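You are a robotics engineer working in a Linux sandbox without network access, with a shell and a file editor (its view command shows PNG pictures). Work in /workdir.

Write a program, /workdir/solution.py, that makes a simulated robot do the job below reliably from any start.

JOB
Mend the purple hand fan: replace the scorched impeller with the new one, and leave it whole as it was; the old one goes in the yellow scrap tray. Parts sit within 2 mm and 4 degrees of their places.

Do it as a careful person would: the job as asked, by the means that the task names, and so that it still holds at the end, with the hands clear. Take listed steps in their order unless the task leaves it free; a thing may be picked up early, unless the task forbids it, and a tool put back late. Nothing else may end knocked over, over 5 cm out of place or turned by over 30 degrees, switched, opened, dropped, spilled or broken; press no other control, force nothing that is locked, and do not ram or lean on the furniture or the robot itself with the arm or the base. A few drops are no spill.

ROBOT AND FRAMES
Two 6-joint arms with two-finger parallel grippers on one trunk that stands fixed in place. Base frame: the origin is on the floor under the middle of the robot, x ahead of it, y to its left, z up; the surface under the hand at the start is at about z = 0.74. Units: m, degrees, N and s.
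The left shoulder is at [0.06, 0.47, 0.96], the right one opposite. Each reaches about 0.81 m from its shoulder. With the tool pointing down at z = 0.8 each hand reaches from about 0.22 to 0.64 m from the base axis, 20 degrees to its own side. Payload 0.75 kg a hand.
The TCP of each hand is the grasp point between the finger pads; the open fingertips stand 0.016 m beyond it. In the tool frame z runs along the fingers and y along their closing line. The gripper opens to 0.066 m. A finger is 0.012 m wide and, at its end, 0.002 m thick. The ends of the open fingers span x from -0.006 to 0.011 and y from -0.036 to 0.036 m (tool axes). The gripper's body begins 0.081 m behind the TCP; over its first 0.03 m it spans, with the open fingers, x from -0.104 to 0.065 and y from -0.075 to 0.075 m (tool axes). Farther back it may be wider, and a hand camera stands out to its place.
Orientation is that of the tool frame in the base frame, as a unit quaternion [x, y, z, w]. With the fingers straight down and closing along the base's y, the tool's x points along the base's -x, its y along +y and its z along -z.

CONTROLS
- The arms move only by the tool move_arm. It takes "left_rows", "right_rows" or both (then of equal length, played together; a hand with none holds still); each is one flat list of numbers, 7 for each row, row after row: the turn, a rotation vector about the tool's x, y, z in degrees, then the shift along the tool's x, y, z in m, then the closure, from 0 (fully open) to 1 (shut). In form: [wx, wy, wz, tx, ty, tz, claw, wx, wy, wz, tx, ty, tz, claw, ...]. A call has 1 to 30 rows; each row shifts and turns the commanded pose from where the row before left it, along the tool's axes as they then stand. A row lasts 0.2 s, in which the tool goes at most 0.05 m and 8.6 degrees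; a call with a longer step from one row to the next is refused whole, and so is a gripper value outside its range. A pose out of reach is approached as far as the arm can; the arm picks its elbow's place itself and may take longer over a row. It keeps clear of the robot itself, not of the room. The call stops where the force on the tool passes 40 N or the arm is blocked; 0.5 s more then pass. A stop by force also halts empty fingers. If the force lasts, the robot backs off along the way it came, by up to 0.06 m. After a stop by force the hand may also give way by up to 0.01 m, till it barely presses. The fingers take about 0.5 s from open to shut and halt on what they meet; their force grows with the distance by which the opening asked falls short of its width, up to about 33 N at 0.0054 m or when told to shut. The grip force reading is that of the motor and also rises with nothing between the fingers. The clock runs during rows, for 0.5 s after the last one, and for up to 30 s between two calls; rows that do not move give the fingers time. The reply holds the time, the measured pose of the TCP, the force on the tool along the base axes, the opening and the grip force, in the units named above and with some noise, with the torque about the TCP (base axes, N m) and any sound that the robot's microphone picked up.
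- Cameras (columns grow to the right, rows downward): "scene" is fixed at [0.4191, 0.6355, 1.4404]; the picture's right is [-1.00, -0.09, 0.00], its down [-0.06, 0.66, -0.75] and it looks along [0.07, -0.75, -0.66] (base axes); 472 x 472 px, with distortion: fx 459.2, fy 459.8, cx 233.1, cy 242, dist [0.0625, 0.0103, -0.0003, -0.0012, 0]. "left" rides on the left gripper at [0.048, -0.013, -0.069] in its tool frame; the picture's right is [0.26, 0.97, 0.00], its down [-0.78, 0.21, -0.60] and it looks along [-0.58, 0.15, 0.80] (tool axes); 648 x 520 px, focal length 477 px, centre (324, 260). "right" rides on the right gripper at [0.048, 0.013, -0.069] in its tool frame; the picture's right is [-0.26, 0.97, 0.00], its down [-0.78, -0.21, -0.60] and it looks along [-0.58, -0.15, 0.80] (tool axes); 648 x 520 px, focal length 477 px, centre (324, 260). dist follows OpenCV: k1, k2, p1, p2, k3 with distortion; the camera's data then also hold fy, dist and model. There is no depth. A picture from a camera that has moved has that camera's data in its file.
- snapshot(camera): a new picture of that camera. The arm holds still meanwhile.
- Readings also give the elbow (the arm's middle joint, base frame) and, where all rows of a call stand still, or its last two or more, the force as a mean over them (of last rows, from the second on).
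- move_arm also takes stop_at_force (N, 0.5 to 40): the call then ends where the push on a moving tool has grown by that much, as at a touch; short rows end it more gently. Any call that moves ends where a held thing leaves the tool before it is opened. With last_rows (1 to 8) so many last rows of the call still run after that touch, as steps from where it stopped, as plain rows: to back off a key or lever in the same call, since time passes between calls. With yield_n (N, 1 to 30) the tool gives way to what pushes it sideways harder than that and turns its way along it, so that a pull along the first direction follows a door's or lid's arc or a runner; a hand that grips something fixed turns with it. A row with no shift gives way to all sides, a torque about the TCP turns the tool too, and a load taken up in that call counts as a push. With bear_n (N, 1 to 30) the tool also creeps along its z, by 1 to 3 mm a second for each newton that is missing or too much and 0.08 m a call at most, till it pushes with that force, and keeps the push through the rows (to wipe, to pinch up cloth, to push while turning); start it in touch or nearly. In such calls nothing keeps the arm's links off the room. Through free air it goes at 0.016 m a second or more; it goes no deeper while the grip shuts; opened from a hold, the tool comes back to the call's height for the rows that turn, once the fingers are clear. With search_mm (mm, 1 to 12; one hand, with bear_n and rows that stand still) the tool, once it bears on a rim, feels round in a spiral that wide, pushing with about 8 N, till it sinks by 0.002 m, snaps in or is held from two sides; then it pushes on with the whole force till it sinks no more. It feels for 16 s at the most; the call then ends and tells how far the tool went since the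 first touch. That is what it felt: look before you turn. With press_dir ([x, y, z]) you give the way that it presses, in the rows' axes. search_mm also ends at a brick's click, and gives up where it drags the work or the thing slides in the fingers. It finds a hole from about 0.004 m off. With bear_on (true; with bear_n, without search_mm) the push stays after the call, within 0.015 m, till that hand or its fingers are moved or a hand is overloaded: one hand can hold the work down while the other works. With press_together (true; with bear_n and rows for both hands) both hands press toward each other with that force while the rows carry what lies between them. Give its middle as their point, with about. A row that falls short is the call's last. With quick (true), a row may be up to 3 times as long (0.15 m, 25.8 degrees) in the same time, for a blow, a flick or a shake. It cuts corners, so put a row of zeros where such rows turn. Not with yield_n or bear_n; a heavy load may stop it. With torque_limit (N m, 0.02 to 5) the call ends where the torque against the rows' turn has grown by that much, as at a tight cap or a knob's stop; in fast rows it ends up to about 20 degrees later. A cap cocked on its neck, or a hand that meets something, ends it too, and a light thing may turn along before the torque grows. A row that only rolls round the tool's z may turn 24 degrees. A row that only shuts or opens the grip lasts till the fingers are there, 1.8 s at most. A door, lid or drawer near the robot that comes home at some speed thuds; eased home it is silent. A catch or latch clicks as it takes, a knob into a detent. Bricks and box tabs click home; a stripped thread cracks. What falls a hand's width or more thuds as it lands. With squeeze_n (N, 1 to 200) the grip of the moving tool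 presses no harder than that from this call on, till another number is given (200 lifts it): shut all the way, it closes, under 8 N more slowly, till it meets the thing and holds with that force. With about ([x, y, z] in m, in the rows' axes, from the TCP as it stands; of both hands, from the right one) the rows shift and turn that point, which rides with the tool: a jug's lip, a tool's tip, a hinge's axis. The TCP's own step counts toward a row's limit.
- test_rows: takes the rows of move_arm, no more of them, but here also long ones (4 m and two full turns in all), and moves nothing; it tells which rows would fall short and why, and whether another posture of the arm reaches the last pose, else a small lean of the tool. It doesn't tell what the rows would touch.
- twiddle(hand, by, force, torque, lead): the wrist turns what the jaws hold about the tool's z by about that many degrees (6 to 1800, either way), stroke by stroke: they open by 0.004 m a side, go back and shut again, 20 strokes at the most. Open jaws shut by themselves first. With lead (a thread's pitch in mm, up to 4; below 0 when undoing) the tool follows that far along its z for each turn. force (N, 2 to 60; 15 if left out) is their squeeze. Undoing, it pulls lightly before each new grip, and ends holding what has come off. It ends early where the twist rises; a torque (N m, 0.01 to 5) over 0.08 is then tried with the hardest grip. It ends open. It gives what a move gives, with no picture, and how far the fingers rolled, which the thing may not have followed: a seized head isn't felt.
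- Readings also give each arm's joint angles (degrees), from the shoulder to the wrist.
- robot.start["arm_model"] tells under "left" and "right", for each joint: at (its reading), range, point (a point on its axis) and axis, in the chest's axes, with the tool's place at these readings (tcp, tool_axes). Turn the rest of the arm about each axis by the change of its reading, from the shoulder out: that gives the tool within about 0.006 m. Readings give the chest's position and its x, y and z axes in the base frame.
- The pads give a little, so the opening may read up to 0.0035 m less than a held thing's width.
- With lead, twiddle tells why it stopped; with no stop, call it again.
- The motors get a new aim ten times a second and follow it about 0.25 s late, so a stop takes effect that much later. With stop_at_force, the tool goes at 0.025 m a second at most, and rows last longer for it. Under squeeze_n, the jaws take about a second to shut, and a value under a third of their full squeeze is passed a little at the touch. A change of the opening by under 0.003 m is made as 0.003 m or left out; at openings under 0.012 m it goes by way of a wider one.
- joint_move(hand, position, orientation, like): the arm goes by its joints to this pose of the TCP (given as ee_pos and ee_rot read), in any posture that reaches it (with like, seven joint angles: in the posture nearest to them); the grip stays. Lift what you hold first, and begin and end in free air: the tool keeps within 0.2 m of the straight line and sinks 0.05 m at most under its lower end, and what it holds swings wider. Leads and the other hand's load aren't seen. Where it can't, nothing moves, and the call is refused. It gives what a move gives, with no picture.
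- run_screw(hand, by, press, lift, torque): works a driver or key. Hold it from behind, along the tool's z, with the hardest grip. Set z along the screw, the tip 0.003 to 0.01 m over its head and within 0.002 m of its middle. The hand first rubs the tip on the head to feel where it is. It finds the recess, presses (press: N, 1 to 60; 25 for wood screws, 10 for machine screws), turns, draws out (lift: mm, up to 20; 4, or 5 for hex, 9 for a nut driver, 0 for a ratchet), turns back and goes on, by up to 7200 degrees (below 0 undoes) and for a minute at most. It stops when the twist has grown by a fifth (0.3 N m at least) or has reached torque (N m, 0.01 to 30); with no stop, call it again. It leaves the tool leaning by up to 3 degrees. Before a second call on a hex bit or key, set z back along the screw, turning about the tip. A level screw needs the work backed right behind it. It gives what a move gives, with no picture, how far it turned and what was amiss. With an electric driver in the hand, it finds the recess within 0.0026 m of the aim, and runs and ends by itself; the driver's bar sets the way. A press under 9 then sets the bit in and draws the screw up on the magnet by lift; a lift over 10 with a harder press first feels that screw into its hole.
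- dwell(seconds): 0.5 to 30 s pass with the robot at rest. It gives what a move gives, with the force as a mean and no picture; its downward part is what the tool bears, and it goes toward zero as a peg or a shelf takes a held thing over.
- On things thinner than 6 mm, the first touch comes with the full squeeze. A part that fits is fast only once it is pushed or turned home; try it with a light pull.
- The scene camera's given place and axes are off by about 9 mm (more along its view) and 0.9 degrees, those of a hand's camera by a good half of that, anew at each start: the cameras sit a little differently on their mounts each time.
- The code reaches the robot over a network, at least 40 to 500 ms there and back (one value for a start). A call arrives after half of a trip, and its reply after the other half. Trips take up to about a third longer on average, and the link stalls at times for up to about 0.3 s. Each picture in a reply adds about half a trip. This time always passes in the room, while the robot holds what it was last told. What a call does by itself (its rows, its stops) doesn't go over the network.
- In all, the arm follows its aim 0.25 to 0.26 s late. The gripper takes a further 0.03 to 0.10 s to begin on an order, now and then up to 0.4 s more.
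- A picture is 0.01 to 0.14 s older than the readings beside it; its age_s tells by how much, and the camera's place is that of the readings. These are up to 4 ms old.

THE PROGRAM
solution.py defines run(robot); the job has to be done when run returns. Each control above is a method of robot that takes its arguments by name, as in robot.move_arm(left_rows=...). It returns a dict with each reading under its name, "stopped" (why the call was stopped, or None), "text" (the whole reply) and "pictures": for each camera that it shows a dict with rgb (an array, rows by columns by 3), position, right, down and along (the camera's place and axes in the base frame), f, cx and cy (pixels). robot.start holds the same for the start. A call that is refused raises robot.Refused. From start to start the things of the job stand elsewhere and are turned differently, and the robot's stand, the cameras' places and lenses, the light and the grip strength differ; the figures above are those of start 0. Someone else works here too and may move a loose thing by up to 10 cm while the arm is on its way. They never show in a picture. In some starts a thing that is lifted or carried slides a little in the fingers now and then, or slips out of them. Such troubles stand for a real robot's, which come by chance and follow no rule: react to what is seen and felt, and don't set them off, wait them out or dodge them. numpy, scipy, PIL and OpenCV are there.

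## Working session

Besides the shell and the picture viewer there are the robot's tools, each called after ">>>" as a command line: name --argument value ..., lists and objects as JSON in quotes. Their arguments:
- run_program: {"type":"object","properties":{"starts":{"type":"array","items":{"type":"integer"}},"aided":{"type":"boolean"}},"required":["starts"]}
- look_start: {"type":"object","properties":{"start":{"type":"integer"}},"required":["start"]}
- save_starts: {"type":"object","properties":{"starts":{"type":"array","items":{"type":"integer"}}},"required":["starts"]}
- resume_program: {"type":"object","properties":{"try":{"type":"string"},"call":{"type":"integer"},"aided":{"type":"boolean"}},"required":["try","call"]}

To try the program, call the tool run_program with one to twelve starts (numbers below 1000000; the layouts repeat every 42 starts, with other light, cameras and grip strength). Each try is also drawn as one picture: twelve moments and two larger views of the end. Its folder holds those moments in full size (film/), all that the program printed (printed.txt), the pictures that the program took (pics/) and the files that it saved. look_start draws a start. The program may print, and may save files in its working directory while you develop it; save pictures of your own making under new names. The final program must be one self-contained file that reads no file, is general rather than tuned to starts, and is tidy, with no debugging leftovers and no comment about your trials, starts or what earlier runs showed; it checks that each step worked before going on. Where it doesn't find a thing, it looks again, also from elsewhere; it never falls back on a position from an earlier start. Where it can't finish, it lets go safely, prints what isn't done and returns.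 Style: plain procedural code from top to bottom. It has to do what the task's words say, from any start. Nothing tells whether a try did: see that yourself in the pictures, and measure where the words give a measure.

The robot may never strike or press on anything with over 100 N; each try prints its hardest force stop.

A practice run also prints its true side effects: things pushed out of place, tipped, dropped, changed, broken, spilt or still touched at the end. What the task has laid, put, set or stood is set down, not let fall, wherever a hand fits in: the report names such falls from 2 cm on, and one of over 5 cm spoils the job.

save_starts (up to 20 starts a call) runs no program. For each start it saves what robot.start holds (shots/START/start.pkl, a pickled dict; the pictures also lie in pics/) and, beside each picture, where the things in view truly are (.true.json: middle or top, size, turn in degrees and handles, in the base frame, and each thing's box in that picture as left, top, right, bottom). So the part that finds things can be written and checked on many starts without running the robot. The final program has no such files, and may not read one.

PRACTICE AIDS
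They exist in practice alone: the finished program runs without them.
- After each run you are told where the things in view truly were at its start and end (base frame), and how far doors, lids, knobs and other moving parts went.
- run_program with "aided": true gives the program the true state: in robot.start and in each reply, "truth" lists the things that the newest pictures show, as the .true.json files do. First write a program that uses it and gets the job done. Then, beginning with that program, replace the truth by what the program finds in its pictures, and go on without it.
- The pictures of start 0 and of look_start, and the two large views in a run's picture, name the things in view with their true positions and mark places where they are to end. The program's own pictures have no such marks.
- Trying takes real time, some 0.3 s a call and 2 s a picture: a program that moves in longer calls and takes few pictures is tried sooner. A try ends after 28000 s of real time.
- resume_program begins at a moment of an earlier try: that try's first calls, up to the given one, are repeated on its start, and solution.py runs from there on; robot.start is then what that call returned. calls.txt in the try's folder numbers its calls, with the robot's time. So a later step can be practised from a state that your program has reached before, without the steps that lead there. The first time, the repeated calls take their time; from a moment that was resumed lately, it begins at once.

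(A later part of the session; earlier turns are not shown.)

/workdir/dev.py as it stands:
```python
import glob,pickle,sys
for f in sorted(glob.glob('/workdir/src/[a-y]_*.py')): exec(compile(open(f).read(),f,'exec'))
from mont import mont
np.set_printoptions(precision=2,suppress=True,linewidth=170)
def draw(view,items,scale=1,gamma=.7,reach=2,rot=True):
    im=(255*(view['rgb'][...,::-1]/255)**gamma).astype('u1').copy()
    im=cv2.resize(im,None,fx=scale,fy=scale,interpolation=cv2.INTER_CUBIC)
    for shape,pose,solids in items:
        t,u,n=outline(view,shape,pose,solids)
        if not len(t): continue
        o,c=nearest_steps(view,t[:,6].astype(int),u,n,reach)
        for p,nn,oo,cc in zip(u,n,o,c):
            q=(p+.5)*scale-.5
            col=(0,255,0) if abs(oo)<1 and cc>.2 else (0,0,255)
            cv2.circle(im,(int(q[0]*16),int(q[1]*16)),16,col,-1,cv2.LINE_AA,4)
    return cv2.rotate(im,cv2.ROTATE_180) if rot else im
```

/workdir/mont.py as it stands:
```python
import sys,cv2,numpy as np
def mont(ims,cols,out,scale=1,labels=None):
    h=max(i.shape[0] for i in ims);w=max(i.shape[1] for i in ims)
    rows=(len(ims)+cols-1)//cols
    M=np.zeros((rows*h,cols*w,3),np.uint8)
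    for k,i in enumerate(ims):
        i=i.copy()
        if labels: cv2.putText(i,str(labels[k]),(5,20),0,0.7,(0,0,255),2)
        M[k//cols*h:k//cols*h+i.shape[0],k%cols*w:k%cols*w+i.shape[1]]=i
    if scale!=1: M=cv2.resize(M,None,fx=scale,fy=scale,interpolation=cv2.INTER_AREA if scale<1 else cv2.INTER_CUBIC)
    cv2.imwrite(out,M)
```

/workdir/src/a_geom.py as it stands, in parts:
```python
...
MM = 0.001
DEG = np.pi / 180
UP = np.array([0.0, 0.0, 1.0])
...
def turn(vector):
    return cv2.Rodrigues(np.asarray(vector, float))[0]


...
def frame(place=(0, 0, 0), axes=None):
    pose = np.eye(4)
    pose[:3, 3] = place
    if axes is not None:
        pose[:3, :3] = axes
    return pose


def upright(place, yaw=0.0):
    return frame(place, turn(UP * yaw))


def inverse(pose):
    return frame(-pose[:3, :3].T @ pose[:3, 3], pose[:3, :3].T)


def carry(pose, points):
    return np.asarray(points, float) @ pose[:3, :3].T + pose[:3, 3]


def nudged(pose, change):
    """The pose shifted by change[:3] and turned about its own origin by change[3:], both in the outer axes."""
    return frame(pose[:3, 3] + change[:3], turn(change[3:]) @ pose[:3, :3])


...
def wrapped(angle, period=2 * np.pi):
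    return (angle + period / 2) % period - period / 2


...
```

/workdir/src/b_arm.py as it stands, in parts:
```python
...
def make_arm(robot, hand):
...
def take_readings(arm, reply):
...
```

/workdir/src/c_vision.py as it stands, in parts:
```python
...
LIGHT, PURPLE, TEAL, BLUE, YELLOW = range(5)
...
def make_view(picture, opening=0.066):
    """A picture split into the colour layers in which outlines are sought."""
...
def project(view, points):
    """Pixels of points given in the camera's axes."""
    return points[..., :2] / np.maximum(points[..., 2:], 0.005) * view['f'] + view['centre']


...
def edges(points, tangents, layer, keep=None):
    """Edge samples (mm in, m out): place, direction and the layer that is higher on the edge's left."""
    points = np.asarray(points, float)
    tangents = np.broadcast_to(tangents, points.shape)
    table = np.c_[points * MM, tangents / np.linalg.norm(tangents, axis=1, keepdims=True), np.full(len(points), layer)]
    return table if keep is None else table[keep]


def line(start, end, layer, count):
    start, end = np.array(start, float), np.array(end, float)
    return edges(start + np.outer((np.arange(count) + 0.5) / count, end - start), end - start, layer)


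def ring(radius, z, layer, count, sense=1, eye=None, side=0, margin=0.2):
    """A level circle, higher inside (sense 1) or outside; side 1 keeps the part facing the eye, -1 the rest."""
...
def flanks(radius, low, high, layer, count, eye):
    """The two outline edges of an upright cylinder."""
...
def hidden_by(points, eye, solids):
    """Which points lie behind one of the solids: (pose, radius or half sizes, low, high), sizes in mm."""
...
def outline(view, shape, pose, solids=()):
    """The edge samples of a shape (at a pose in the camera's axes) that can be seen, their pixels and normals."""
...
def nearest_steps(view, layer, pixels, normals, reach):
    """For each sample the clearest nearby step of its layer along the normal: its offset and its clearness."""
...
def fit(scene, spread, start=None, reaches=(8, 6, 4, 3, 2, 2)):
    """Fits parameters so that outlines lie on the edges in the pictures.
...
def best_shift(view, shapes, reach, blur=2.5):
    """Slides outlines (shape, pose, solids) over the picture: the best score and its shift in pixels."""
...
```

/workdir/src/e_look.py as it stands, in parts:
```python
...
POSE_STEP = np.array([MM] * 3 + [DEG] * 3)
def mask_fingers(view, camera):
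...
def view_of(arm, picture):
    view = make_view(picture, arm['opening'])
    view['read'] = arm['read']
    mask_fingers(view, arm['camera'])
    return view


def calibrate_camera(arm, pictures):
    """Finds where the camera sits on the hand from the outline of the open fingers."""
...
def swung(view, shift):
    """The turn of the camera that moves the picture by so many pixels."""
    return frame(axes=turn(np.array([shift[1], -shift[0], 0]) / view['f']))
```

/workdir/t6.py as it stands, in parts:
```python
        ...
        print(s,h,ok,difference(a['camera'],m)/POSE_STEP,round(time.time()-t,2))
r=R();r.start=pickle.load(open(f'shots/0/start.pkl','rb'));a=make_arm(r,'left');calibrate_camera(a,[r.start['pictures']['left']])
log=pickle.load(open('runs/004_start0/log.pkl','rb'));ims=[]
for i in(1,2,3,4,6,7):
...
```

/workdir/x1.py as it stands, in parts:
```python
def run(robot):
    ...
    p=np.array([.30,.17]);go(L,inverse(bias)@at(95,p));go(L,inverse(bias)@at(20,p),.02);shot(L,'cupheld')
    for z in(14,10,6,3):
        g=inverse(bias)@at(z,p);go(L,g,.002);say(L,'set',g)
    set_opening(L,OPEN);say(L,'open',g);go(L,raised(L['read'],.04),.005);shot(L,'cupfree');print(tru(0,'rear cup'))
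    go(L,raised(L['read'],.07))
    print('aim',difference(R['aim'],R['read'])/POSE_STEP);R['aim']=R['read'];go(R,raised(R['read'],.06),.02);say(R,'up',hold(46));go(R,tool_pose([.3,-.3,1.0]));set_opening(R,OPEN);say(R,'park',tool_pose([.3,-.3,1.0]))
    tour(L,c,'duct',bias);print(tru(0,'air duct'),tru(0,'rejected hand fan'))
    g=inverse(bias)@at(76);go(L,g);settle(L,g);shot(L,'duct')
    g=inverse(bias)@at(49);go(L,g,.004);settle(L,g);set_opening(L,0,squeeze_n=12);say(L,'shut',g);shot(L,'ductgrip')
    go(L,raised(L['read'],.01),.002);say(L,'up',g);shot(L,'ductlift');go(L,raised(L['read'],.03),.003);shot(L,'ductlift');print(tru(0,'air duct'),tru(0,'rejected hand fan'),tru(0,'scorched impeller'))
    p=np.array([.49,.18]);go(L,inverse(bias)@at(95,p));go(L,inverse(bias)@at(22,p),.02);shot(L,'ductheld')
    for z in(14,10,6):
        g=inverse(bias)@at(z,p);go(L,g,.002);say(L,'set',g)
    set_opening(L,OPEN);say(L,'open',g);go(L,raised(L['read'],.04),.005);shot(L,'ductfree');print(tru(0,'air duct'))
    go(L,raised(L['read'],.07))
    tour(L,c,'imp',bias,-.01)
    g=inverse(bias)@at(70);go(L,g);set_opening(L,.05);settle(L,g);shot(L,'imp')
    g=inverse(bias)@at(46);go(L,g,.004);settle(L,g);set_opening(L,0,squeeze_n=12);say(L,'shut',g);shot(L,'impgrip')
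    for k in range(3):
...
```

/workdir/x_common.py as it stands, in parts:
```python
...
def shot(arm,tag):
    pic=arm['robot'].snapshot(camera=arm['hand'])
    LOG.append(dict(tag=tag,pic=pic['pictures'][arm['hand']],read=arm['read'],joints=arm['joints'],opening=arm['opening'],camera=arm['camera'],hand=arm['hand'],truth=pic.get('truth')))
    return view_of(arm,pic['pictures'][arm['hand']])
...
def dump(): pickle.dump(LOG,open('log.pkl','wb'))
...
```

View /workdir/v/a.png

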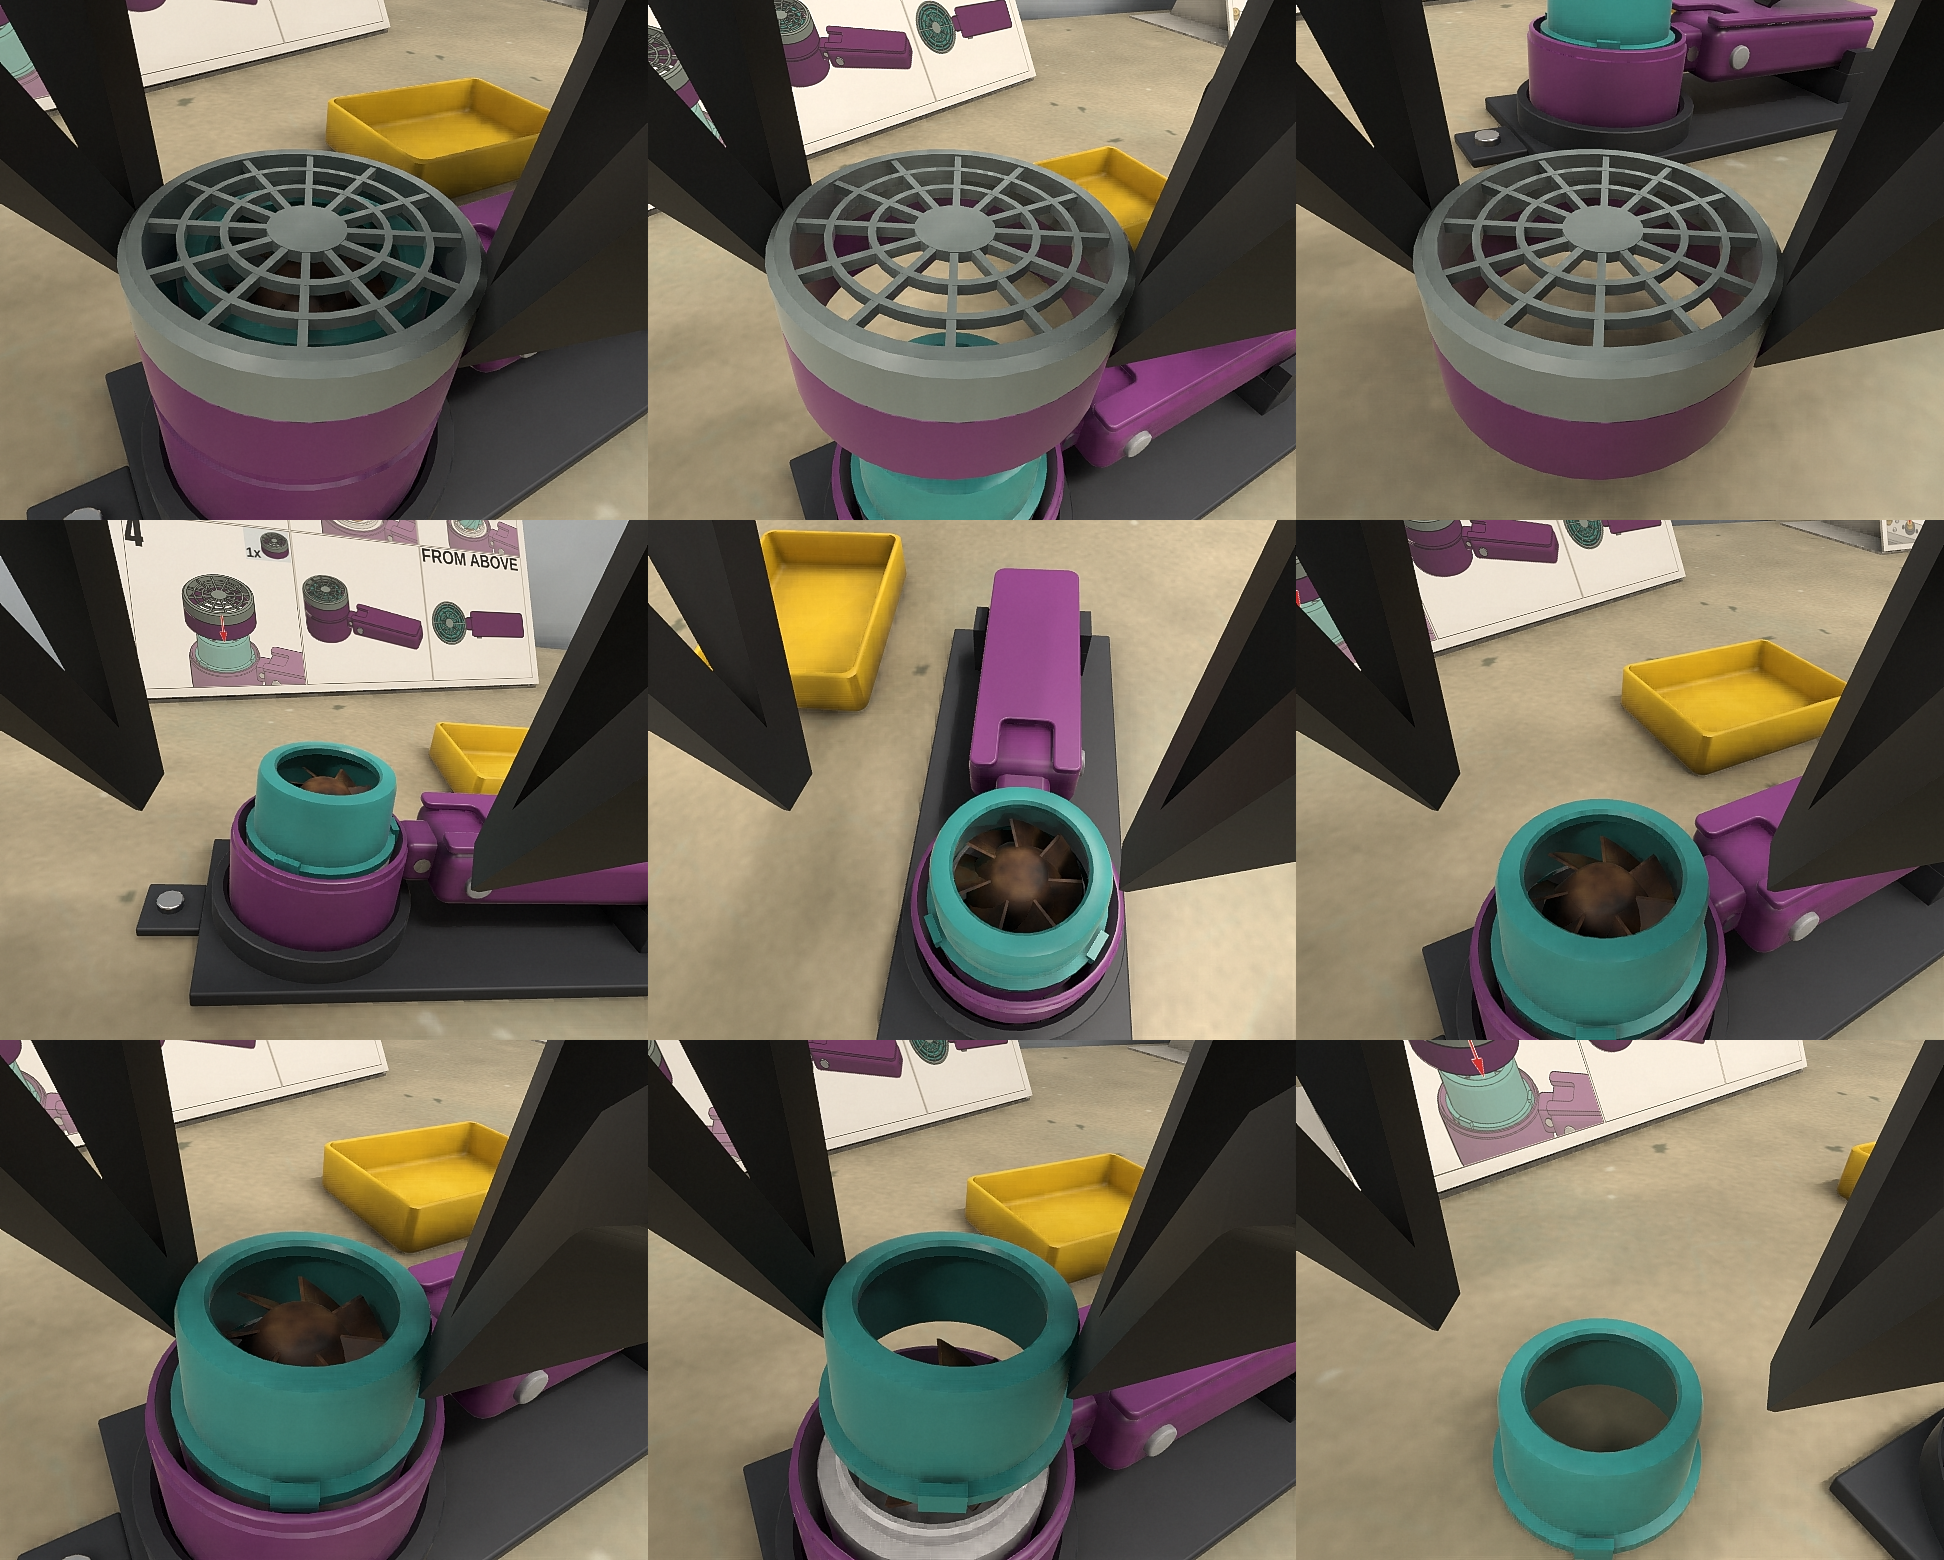

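View /workdir/v/b.png

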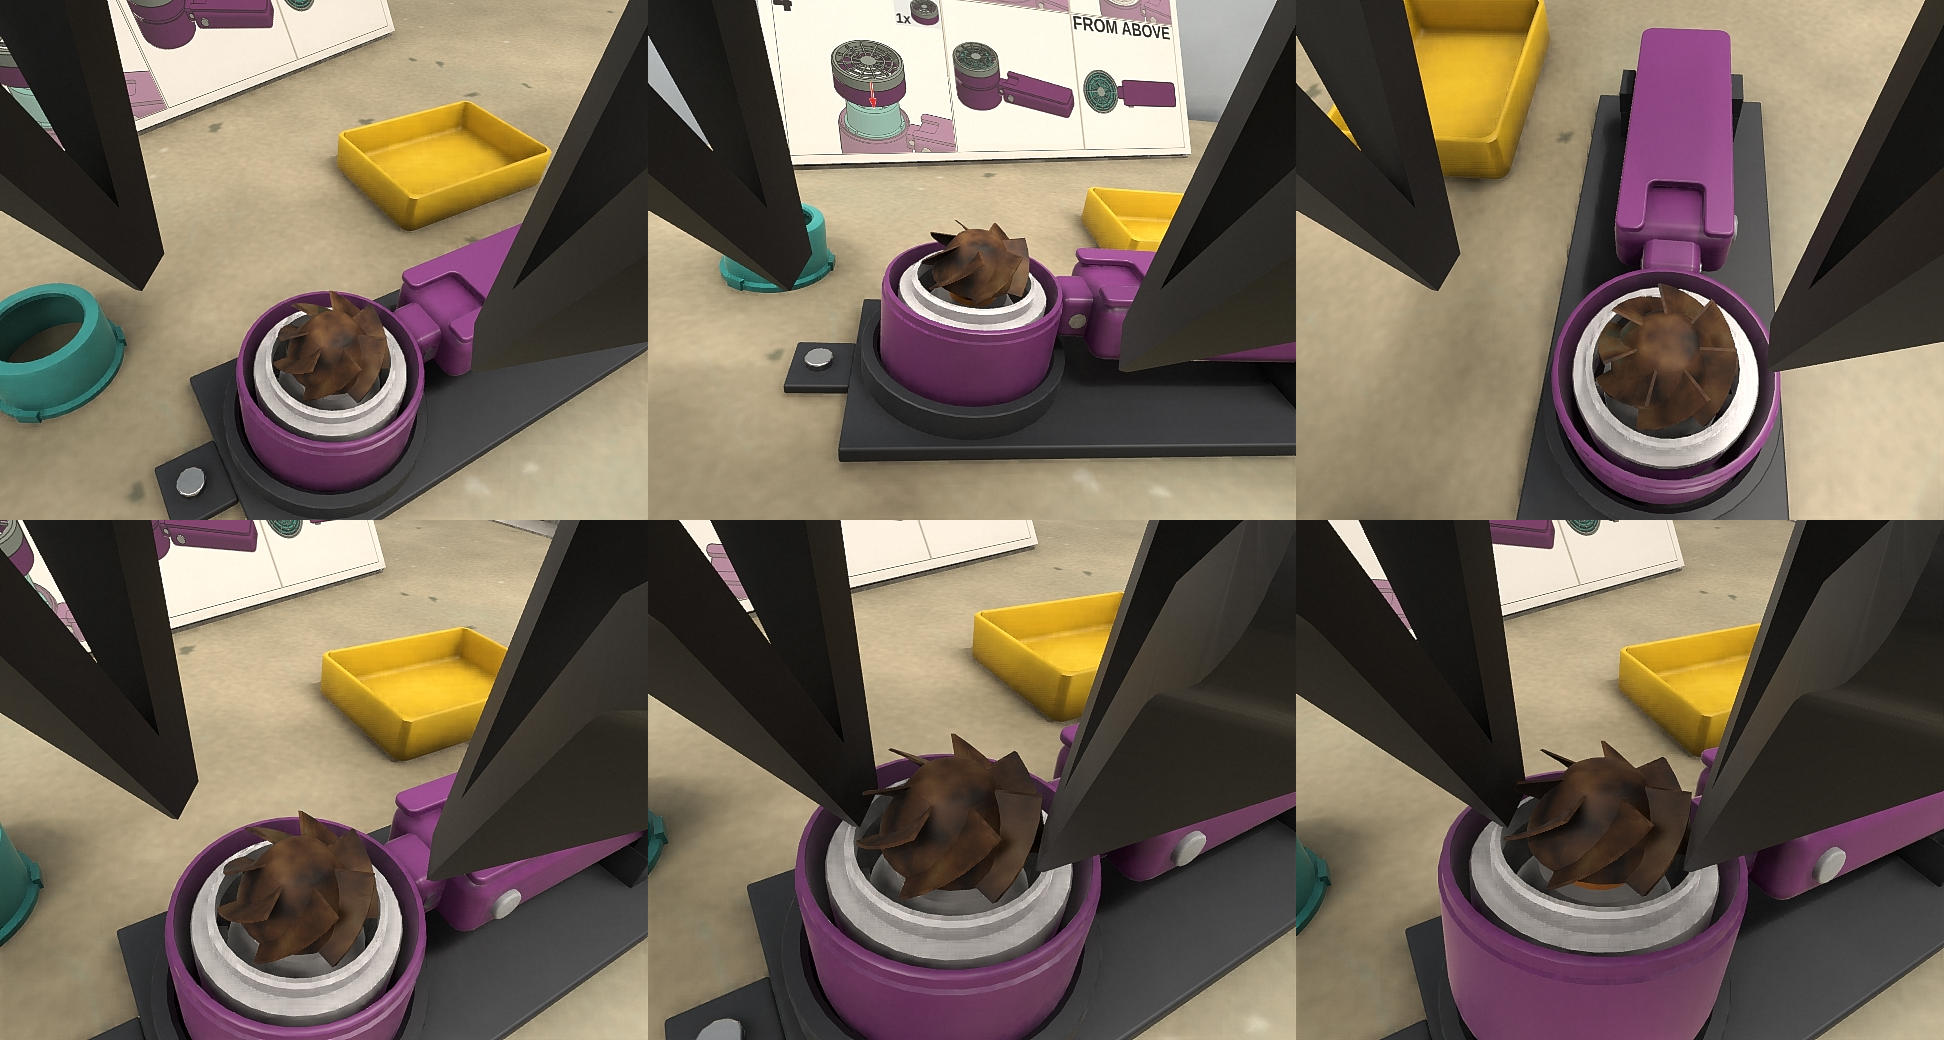

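```bash
cd /workdir; cat > ba.py <<'E'
from dev import *
P=dict(c_in=28,c_inz=27,c_hub=7.2,c_out=30.6,c_outz=26.3,c_band=17,c_bandr=31,c_spoke=.75,c_footz=0,c_footr=31,c_r1=14.,c_r1o=15.5,c_r2=21,c_r2o=22.4,
 p_x=40,p_y1=41,p_y0=-152,p_tx=11.5,p_ty=63,p_z=6,p_tz=4,p_ring=32.5,p_ringz=14,
 b_out=30.4,b_outz=42,b_in=29,b_inz=42,b_sh=25,b_shz=39,b_sp=19.5,b_spz=42,b_r=31,h_x=18,h_z=46,h_end=-145,h_bx=18,h_bz=24,
 d_out=23.6,d_outz=25.3,d_in=19.3,d_inz=25.3,d_inf=19.6,d_infz=25.6,d_r=24,d_fl=26,d_flz=3,d_fl2=26,d_lug=27.3,d_lw=5,d_lz=4,d_l0=0,d_ang=30.)
try: P.update(pickle.load(open('P.pkl','rb')))
except: pass
def cupS(P,seated):
  def f(eye):
    found=[ring(P['c_in'],P['c_inz'],LIGHT,36,-1),ring(P['c_hub'],27,LIGHT,16,1,eye,-1),ring(P['c_out'],P['c_outz'],BLUE,40,1,eye,-1),
           ring(P['c_bandr'],P['c_band'],PURPLE,48,-1,eye,1,0.5),flanks(31,1,16,PURPLE,5,eye)]
    for r,s in(('c_r1',-1),('c_r1o',1),('c_r2',-1),('c_r2o',1)): found.append(ring(P[r],27,LIGHT,12,s,eye,-s,.1))
    for k in range(12):
        spin=turn(UP*k*30*DEG)
        for sense in(1,-1):
            if sense*(eye@spin[:,1])<2:
                found.append(edges(np.array([[r,P['c_spoke']*sense,27] for r in(10,12,18,25)])@spin.T,-sense*spin[:,0],LIGHT))
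    if not seated: found.append(ring(P['c_footr'],P['c_footz'],PURPLE,48,1,eye,1,.5))
    return np.vstack(found)
  return f
def plateS(P):
  def f(eye):
    x,y1,y0,tx,ty=[P[k] for k in('p_x','p_y1','p_y0','p_tx','p_ty')]
    corners=[(x,y0),(x,y1),(tx,y1),(tx,ty),(-tx,ty),(-tx,y1),(-x,y1),(-x,y0),(-tx,y0),(-tx,y0-ty+y1),(tx,y0-ty+y1),(tx,y0)];found=[]
    for a,b,n in zip(corners,corners[1:]+corners[:1],(32,5,4,5,4,5,32,5,4,5,4,5)):
        a,b=np.array(a,float),np.array(b,float)
        facing=(eye[:2]-a)@[b[1]-a[1],a[0]-b[0]]>0
        z=0 if facing else P['p_tz'] if max(a[1],b[1])>50 or min(a[1],b[1])<-160 else P['p_z']
        found.append(line([*b,z],[*a,z],LIGHT,n))
    found.append(ring(P['p_ring'],P['p_ringz'],PURPLE,40,1,eye,1,.6))
    return np.vstack(found)
  return f
def bodyS(P,state):
  def f(eye):
    found=[flanks(P['b_r'],18,38,PURPLE,6,eye)]
    if state!='cup': found+=[ring(P['b_out'],P['b_outz'],PURPLE,56,1,eye,-1,0),ring(P['b_in'],P['b_inz'],PURPLE,56,-1,eye,1,.1)]
    if state=='open': found+=[ring(P['b_sh'],P['b_shz'],LIGHT,48,1,eye,-1,-.2),ring(P['b_sp'],P['b_spz'],LIGHT,36,-1,eye,1,.2)]
    for s in(1,-1):
        x,z=(P['h_bx'],P['h_bz']) if s*eye[0]>40 else (P['h_x'],P['h_z'])
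        if not 12<s*eye[0]<=40: found.append(line(*[[s*x,-138,z],[s*x,-48,z]][::s],PURPLE,16))
    if eye[1]>-130: found.append(line([-13,P['h_end'],P['h_z']],[13,P['h_end'],P['h_z']],PURPLE,5))
    return np.vstack(found)
  return f
def ductS(P):
  def f(eye):
    found=[ring(P['d_out'],P['d_outz'],TEAL,48,1,eye,-1,.1),ring(P['d_in'],P['d_inz'],TEAL,40,-1,eye,1,.1),ring(P['d_inf'],P['d_infz'],TEAL,40,-1,eye,-1,.3),flanks(P['d_r'],12,23,TEAL,5,eye)]
    fl=np.vstack([ring(P['d_fl'],0,TEAL,60,1,eye,1,.35),ring(P['d_fl2'],P['d_flz'],TEAL,60,1,eye,-1,-.2)])
    ang=np.round(np.degrees(np.arctan2(fl[:,1],fl[:,0])),3)
    fl=fl[(np.abs(wrapped(ang-30,120))>15)&~hidden_by(fl[:,:3],eye*MM,[(np.eye(4),24.3,3,26)])];found.append(fl)
    for k in range(3):
        spin=turn(UP*(k*120+P['d_ang'])*DEG);e=eye@spin;r,w=P['d_lug'],P['d_lw']
        if e[0]>r+10:
            found.append(line(spin@[r,-w,P['d_l0']],spin@[r,w,P['d_l0']],TEAL,6))
            for s in(1,-1):
                if s*e[1]<w: found.append(line(*[spin@[r,s*w,0],spin@[r,s*w,1.5]][::s],TEAL,2))
    return np.vstack(found)
  return f
def items(P,v,x):
    T=inverse(nudged(v['cam'],x[:6]));B=T@upright([x[6],x[7],0],x[8]);st=v['state'];out=[]
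    part=lambda z:B@nudged(frame([0,0,z]),x[9:15])
    handle=(B@frame([0,-.092,0]),(18,53),23,46);head=(B,30,5,41);ring_=(T,37,0,13)
    if st=='cup':
        s=[(B,30.3,40,68)];out=[(cupS(P,True),B@frame([0,0,.042]),())]
    elif st=='duct':
        s=[(part(.039),23.6,0,25.5),(part(.039),25.8,0,3)];out=[(ductS(P),part(.039),())]
    elif st=='open': s=[(B,18.5,44,58)]
    elif st=='heldcup': return [(cupS(P,False),T,())]
    elif st=='heldduct': return [(ductS(P),T,())]
    return out+[(bodyS(P,st),B,s+[(B,27.5,5,33)]),(plateS(P),T,s+[handle,head])]
SP=np.r_[POSE_STEP*[20,20,20,6,6,6],.7*MM,.7*MM,.5*DEG,POSE_STEP*[.4,.4,.05,.05,.05,1]]
def load(run,start):
    out=[]
    for l in pickle.load(open(f'runs/{run}/log.pkl','rb')):
        v=make_view(l['pic'],l['opening']);mask_fingers(v,l['camera']);v.update(tag=l['tag'],read=l['read'],camera=l['camera'],joints=l['joints'],hand=l['hand'],run=run);out.append(v)
    return out
def start_views():
    V=[]
    for v in load('006_start2',2)[:10]+load('009_start2',2):
        st={'whole':'cup','hold':'cup','around':'cup','duct':'duct','imp':'open','cupheld':'heldcup','ductheld':'heldduct','ductgrip':'duct'}.get(v['tag'])
        if st is None: continue
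        v['state']=st;tool=nudged(v['read'],POSE_STEP*[0,-1,-2,3.2,-2.2,-4]*(v['hand']=='left'));v['cam']=frame([-.405,-.095,-.74])@tool@v['camera']
        if st.startswith('held'):
            v['cam']=frame(-carry(tool,[.0031,0,.016])+UP*(.008 if st=='heldcup' else .01))@tool@v['camera']
        V.append(v)
    class R:pass
    r=R();r.start=pickle.load(open(f'shots/0/start.pkl','rb'));a=make_arm(r,'left');calibrate_camera(a,[r.start['pictures']['left']])
    log=pickle.load(open('runs/004_start0/log.pkl','rb'))
    for i in(1,2,3,4,6,7,8):
        take_readings(a,log[i][0]);v=view_of(a,log[i][1]['pictures']['left']);v.update(state='cup',tag='old',cam=frame([-.455,-.095,-.74])@nudged(a['read'],POSE_STEP*[0,0,1,2,-.7,1])@a['camera']);V.append(v)
    for v in V:
        sc,sh=best_shift(v,items(P,v,np.zeros(15)),60);v['cam']=v['cam']@swung(v,sh)
        v['x']=fit(lambda x:[(v,*i) for i in items(P,v,x)],SP,None,(10,8,6,4,3))['x']
    return V
def bundle(V,P,keys,items,SP,reaches,prior=2.):
  for reach in reaches:
    H=np.eye(len(keys))/prior**2*.3;g=np.zeros(len(keys));store=[];allr=[]
    for v in V:
        x=v['x'];its=items(P,v,x);rec=[]
        for shape,pose,sol in its:
            eye=inverse(pose)[:3,3]/MM;full=shape(eye);t,u,n=outline(v,shape,pose,sol)
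            idx=np.array([np.abs(full-r).sum(1).argmin() for r in t],int)
            o,c=nearest_steps(v,t[:,6].astype(int),u,n,reach) if len(t) else (np.zeros(0),)*2
            rec.append((eye,idx,u+n*o[:,None],n,c,len(full)))
        def res(P,x):
            out=[]
            for (shape,pose,_),(eye,idx,tg,n,c,N) in zip(items(P,v,x),rec):
                f=shape(eye)
                out.append(((project(v,carry(pose,f[idx,:3]))-tg)*n).sum(1) if len(f)==N else np.full(len(idx),np.nan))
            return np.concatenate(out)
        r=res(P,x);c=np.concatenate([q[4] for q in rec]);w=c/(1+(r/(.4*reach))**2)**2/.5**2;allr.append(r[c>.5])
        Jx=np.array([(res(P,x+1e-3*s)-r)/1e-3 for s in np.diag(SP)]).T
        Jp=np.nan_to_num(np.array([(res({**P,k:P[k]+1e-3},x)-r)/1e-3 for k in keys]).T)
        A=np.linalg.inv(Jx.T@(Jx*w[:,None])+np.eye(len(x)));Bm=Jx.T@(Jp*w[:,None]);gx=Jx.T@(w*r)+x/SP
        H+=Jp.T@(Jp*w[:,None])-Bm.T@A@Bm;g+=Jp.T@(w*r)-Bm.T@A@gx;store.append((A,Bm,gx))
    dp=-np.linalg.solve(H,g)
    for k,d in zip(keys,dp):P[k]=float(P[k]+d)
    for v,(A,Bm,gx) in zip(V,store): v['x']=v['x']-A@(gx+Bm@dp)*SP
    r=np.abs(np.concatenate(allr));print(reach,'median',np.median(r).round(3),'in',(r<1).mean().round(3))
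  print({k:(round(P[k],2),round(float(s),2)) for k,s in zip(keys,np.sqrt(np.diag(np.linalg.inv(H))))})
if __name__=='__main__':
    V=start_views()
    bundle(V,P,list(P),items,SP,(8,6,5,4,3,3,2,2,2))
    pickle.dump(P,open('P.pkl','wb'));pickle.dump([(v['tag'],v['cam'],v['x']) for v in V],open('X.pkl','wb'))
    T=lambda t,k=0:[v for v in V if v['tag']==t][k]
    mont([draw(v,items(P,v,v['x'])) for v in(T('whole',4),T('cupheld'),T('duct',3),T('ductheld'),T('imp',5),T('imp',7))],3,'v/a.png')
E
time python3 ba.py
```

```text
8 median 0.499 in 0.68
6 median 0.181 in 0.9
5 median 0.142 in 0.92
4 median 0.134 in 0.934
3 median 0.128 in 0.948
3 median 0.118 in 0.95
2 median 0.116 in 0.958
2 median 0.111 in 0.958
2 median 0.109 in 0.958
{'c_in': (27.07, 0.01), 'c_inz': (27.44, 0.01), 'c_hub': (7.13, 0.02), 'c_out': (30.51, 0.03), 'c_outz': (26.56, 0.04), 'c_band': (16.28, 0.04), 'c_bandr': (30.9, 0.02), 'c_spoke': (0.71, 0.01), 'c_footz': (0.2, 0.49), 'c_footr': (30.87, 0.22), 'c_r1': (13.43, 0.02), 'c_r1o': (14.85, 0.02), 'c_r2': (20.5, 0.02), 'c_r2o': (21.91, 0.02), 'p_x': (40.0, 0.03), 'p_y1': (39.97, 0.05), 'p_y0': (-151.95, 0.17), 'p_tx': (11.89, 0.03), 'p_ty': (62.07, 0.06), 'p_z': (5.27, 0.09), 'p_tz': (3.21, 0.09), 'p_ring': (31.56, 0.05), 'p_ringz': (14.13, 0.08), 'b_out': (30.42, 0.03), 'b_outz': (41.27, 0.09), 'b_in': (28.55, 0.03), 'b_inz': (41.86, 0.1), 'b_sh': (25.22, 0.03), 'b_shz': (38.48, 0.1), 'b_sp': (19.32, 0.03), 'b_spz': (43.05, 0.1), 'b_r': (30.99, 0.02), 'h_x': (18.1, 0.03), 'h_z': (47.0, 0.06), 'h_end': (-143.99, 0.21), 'h_bx': (18.02, 0.06), 'h_bz': (23.41, 0.13), 'd_out': (22.27, 0.03), 'd_outz': (24.97, 0.08), 'd_in': (17.17, 0.05), 'd_inz': (25.18, 0.09), 'd_inf': (17.66, 0.06), 'd_infz': (25.77, 0.09), 'd_r': (23.08, 0.04), 'd_fl': (25.67, 0.07),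 'd_flz': (2.76, 0.16), 'd_fl2': (25.88, 0.04), 'd_lug': (27.01, 0.1), 'd_lw': (3.96, 0.04), 'd_lz': (4.0, 3.65), 'd_l0': (0.57, 0.21), 'd_ang': (30.4, 0.58)}
real	0m45.118s
user	1m2.779s
sys	0m1.135s
```

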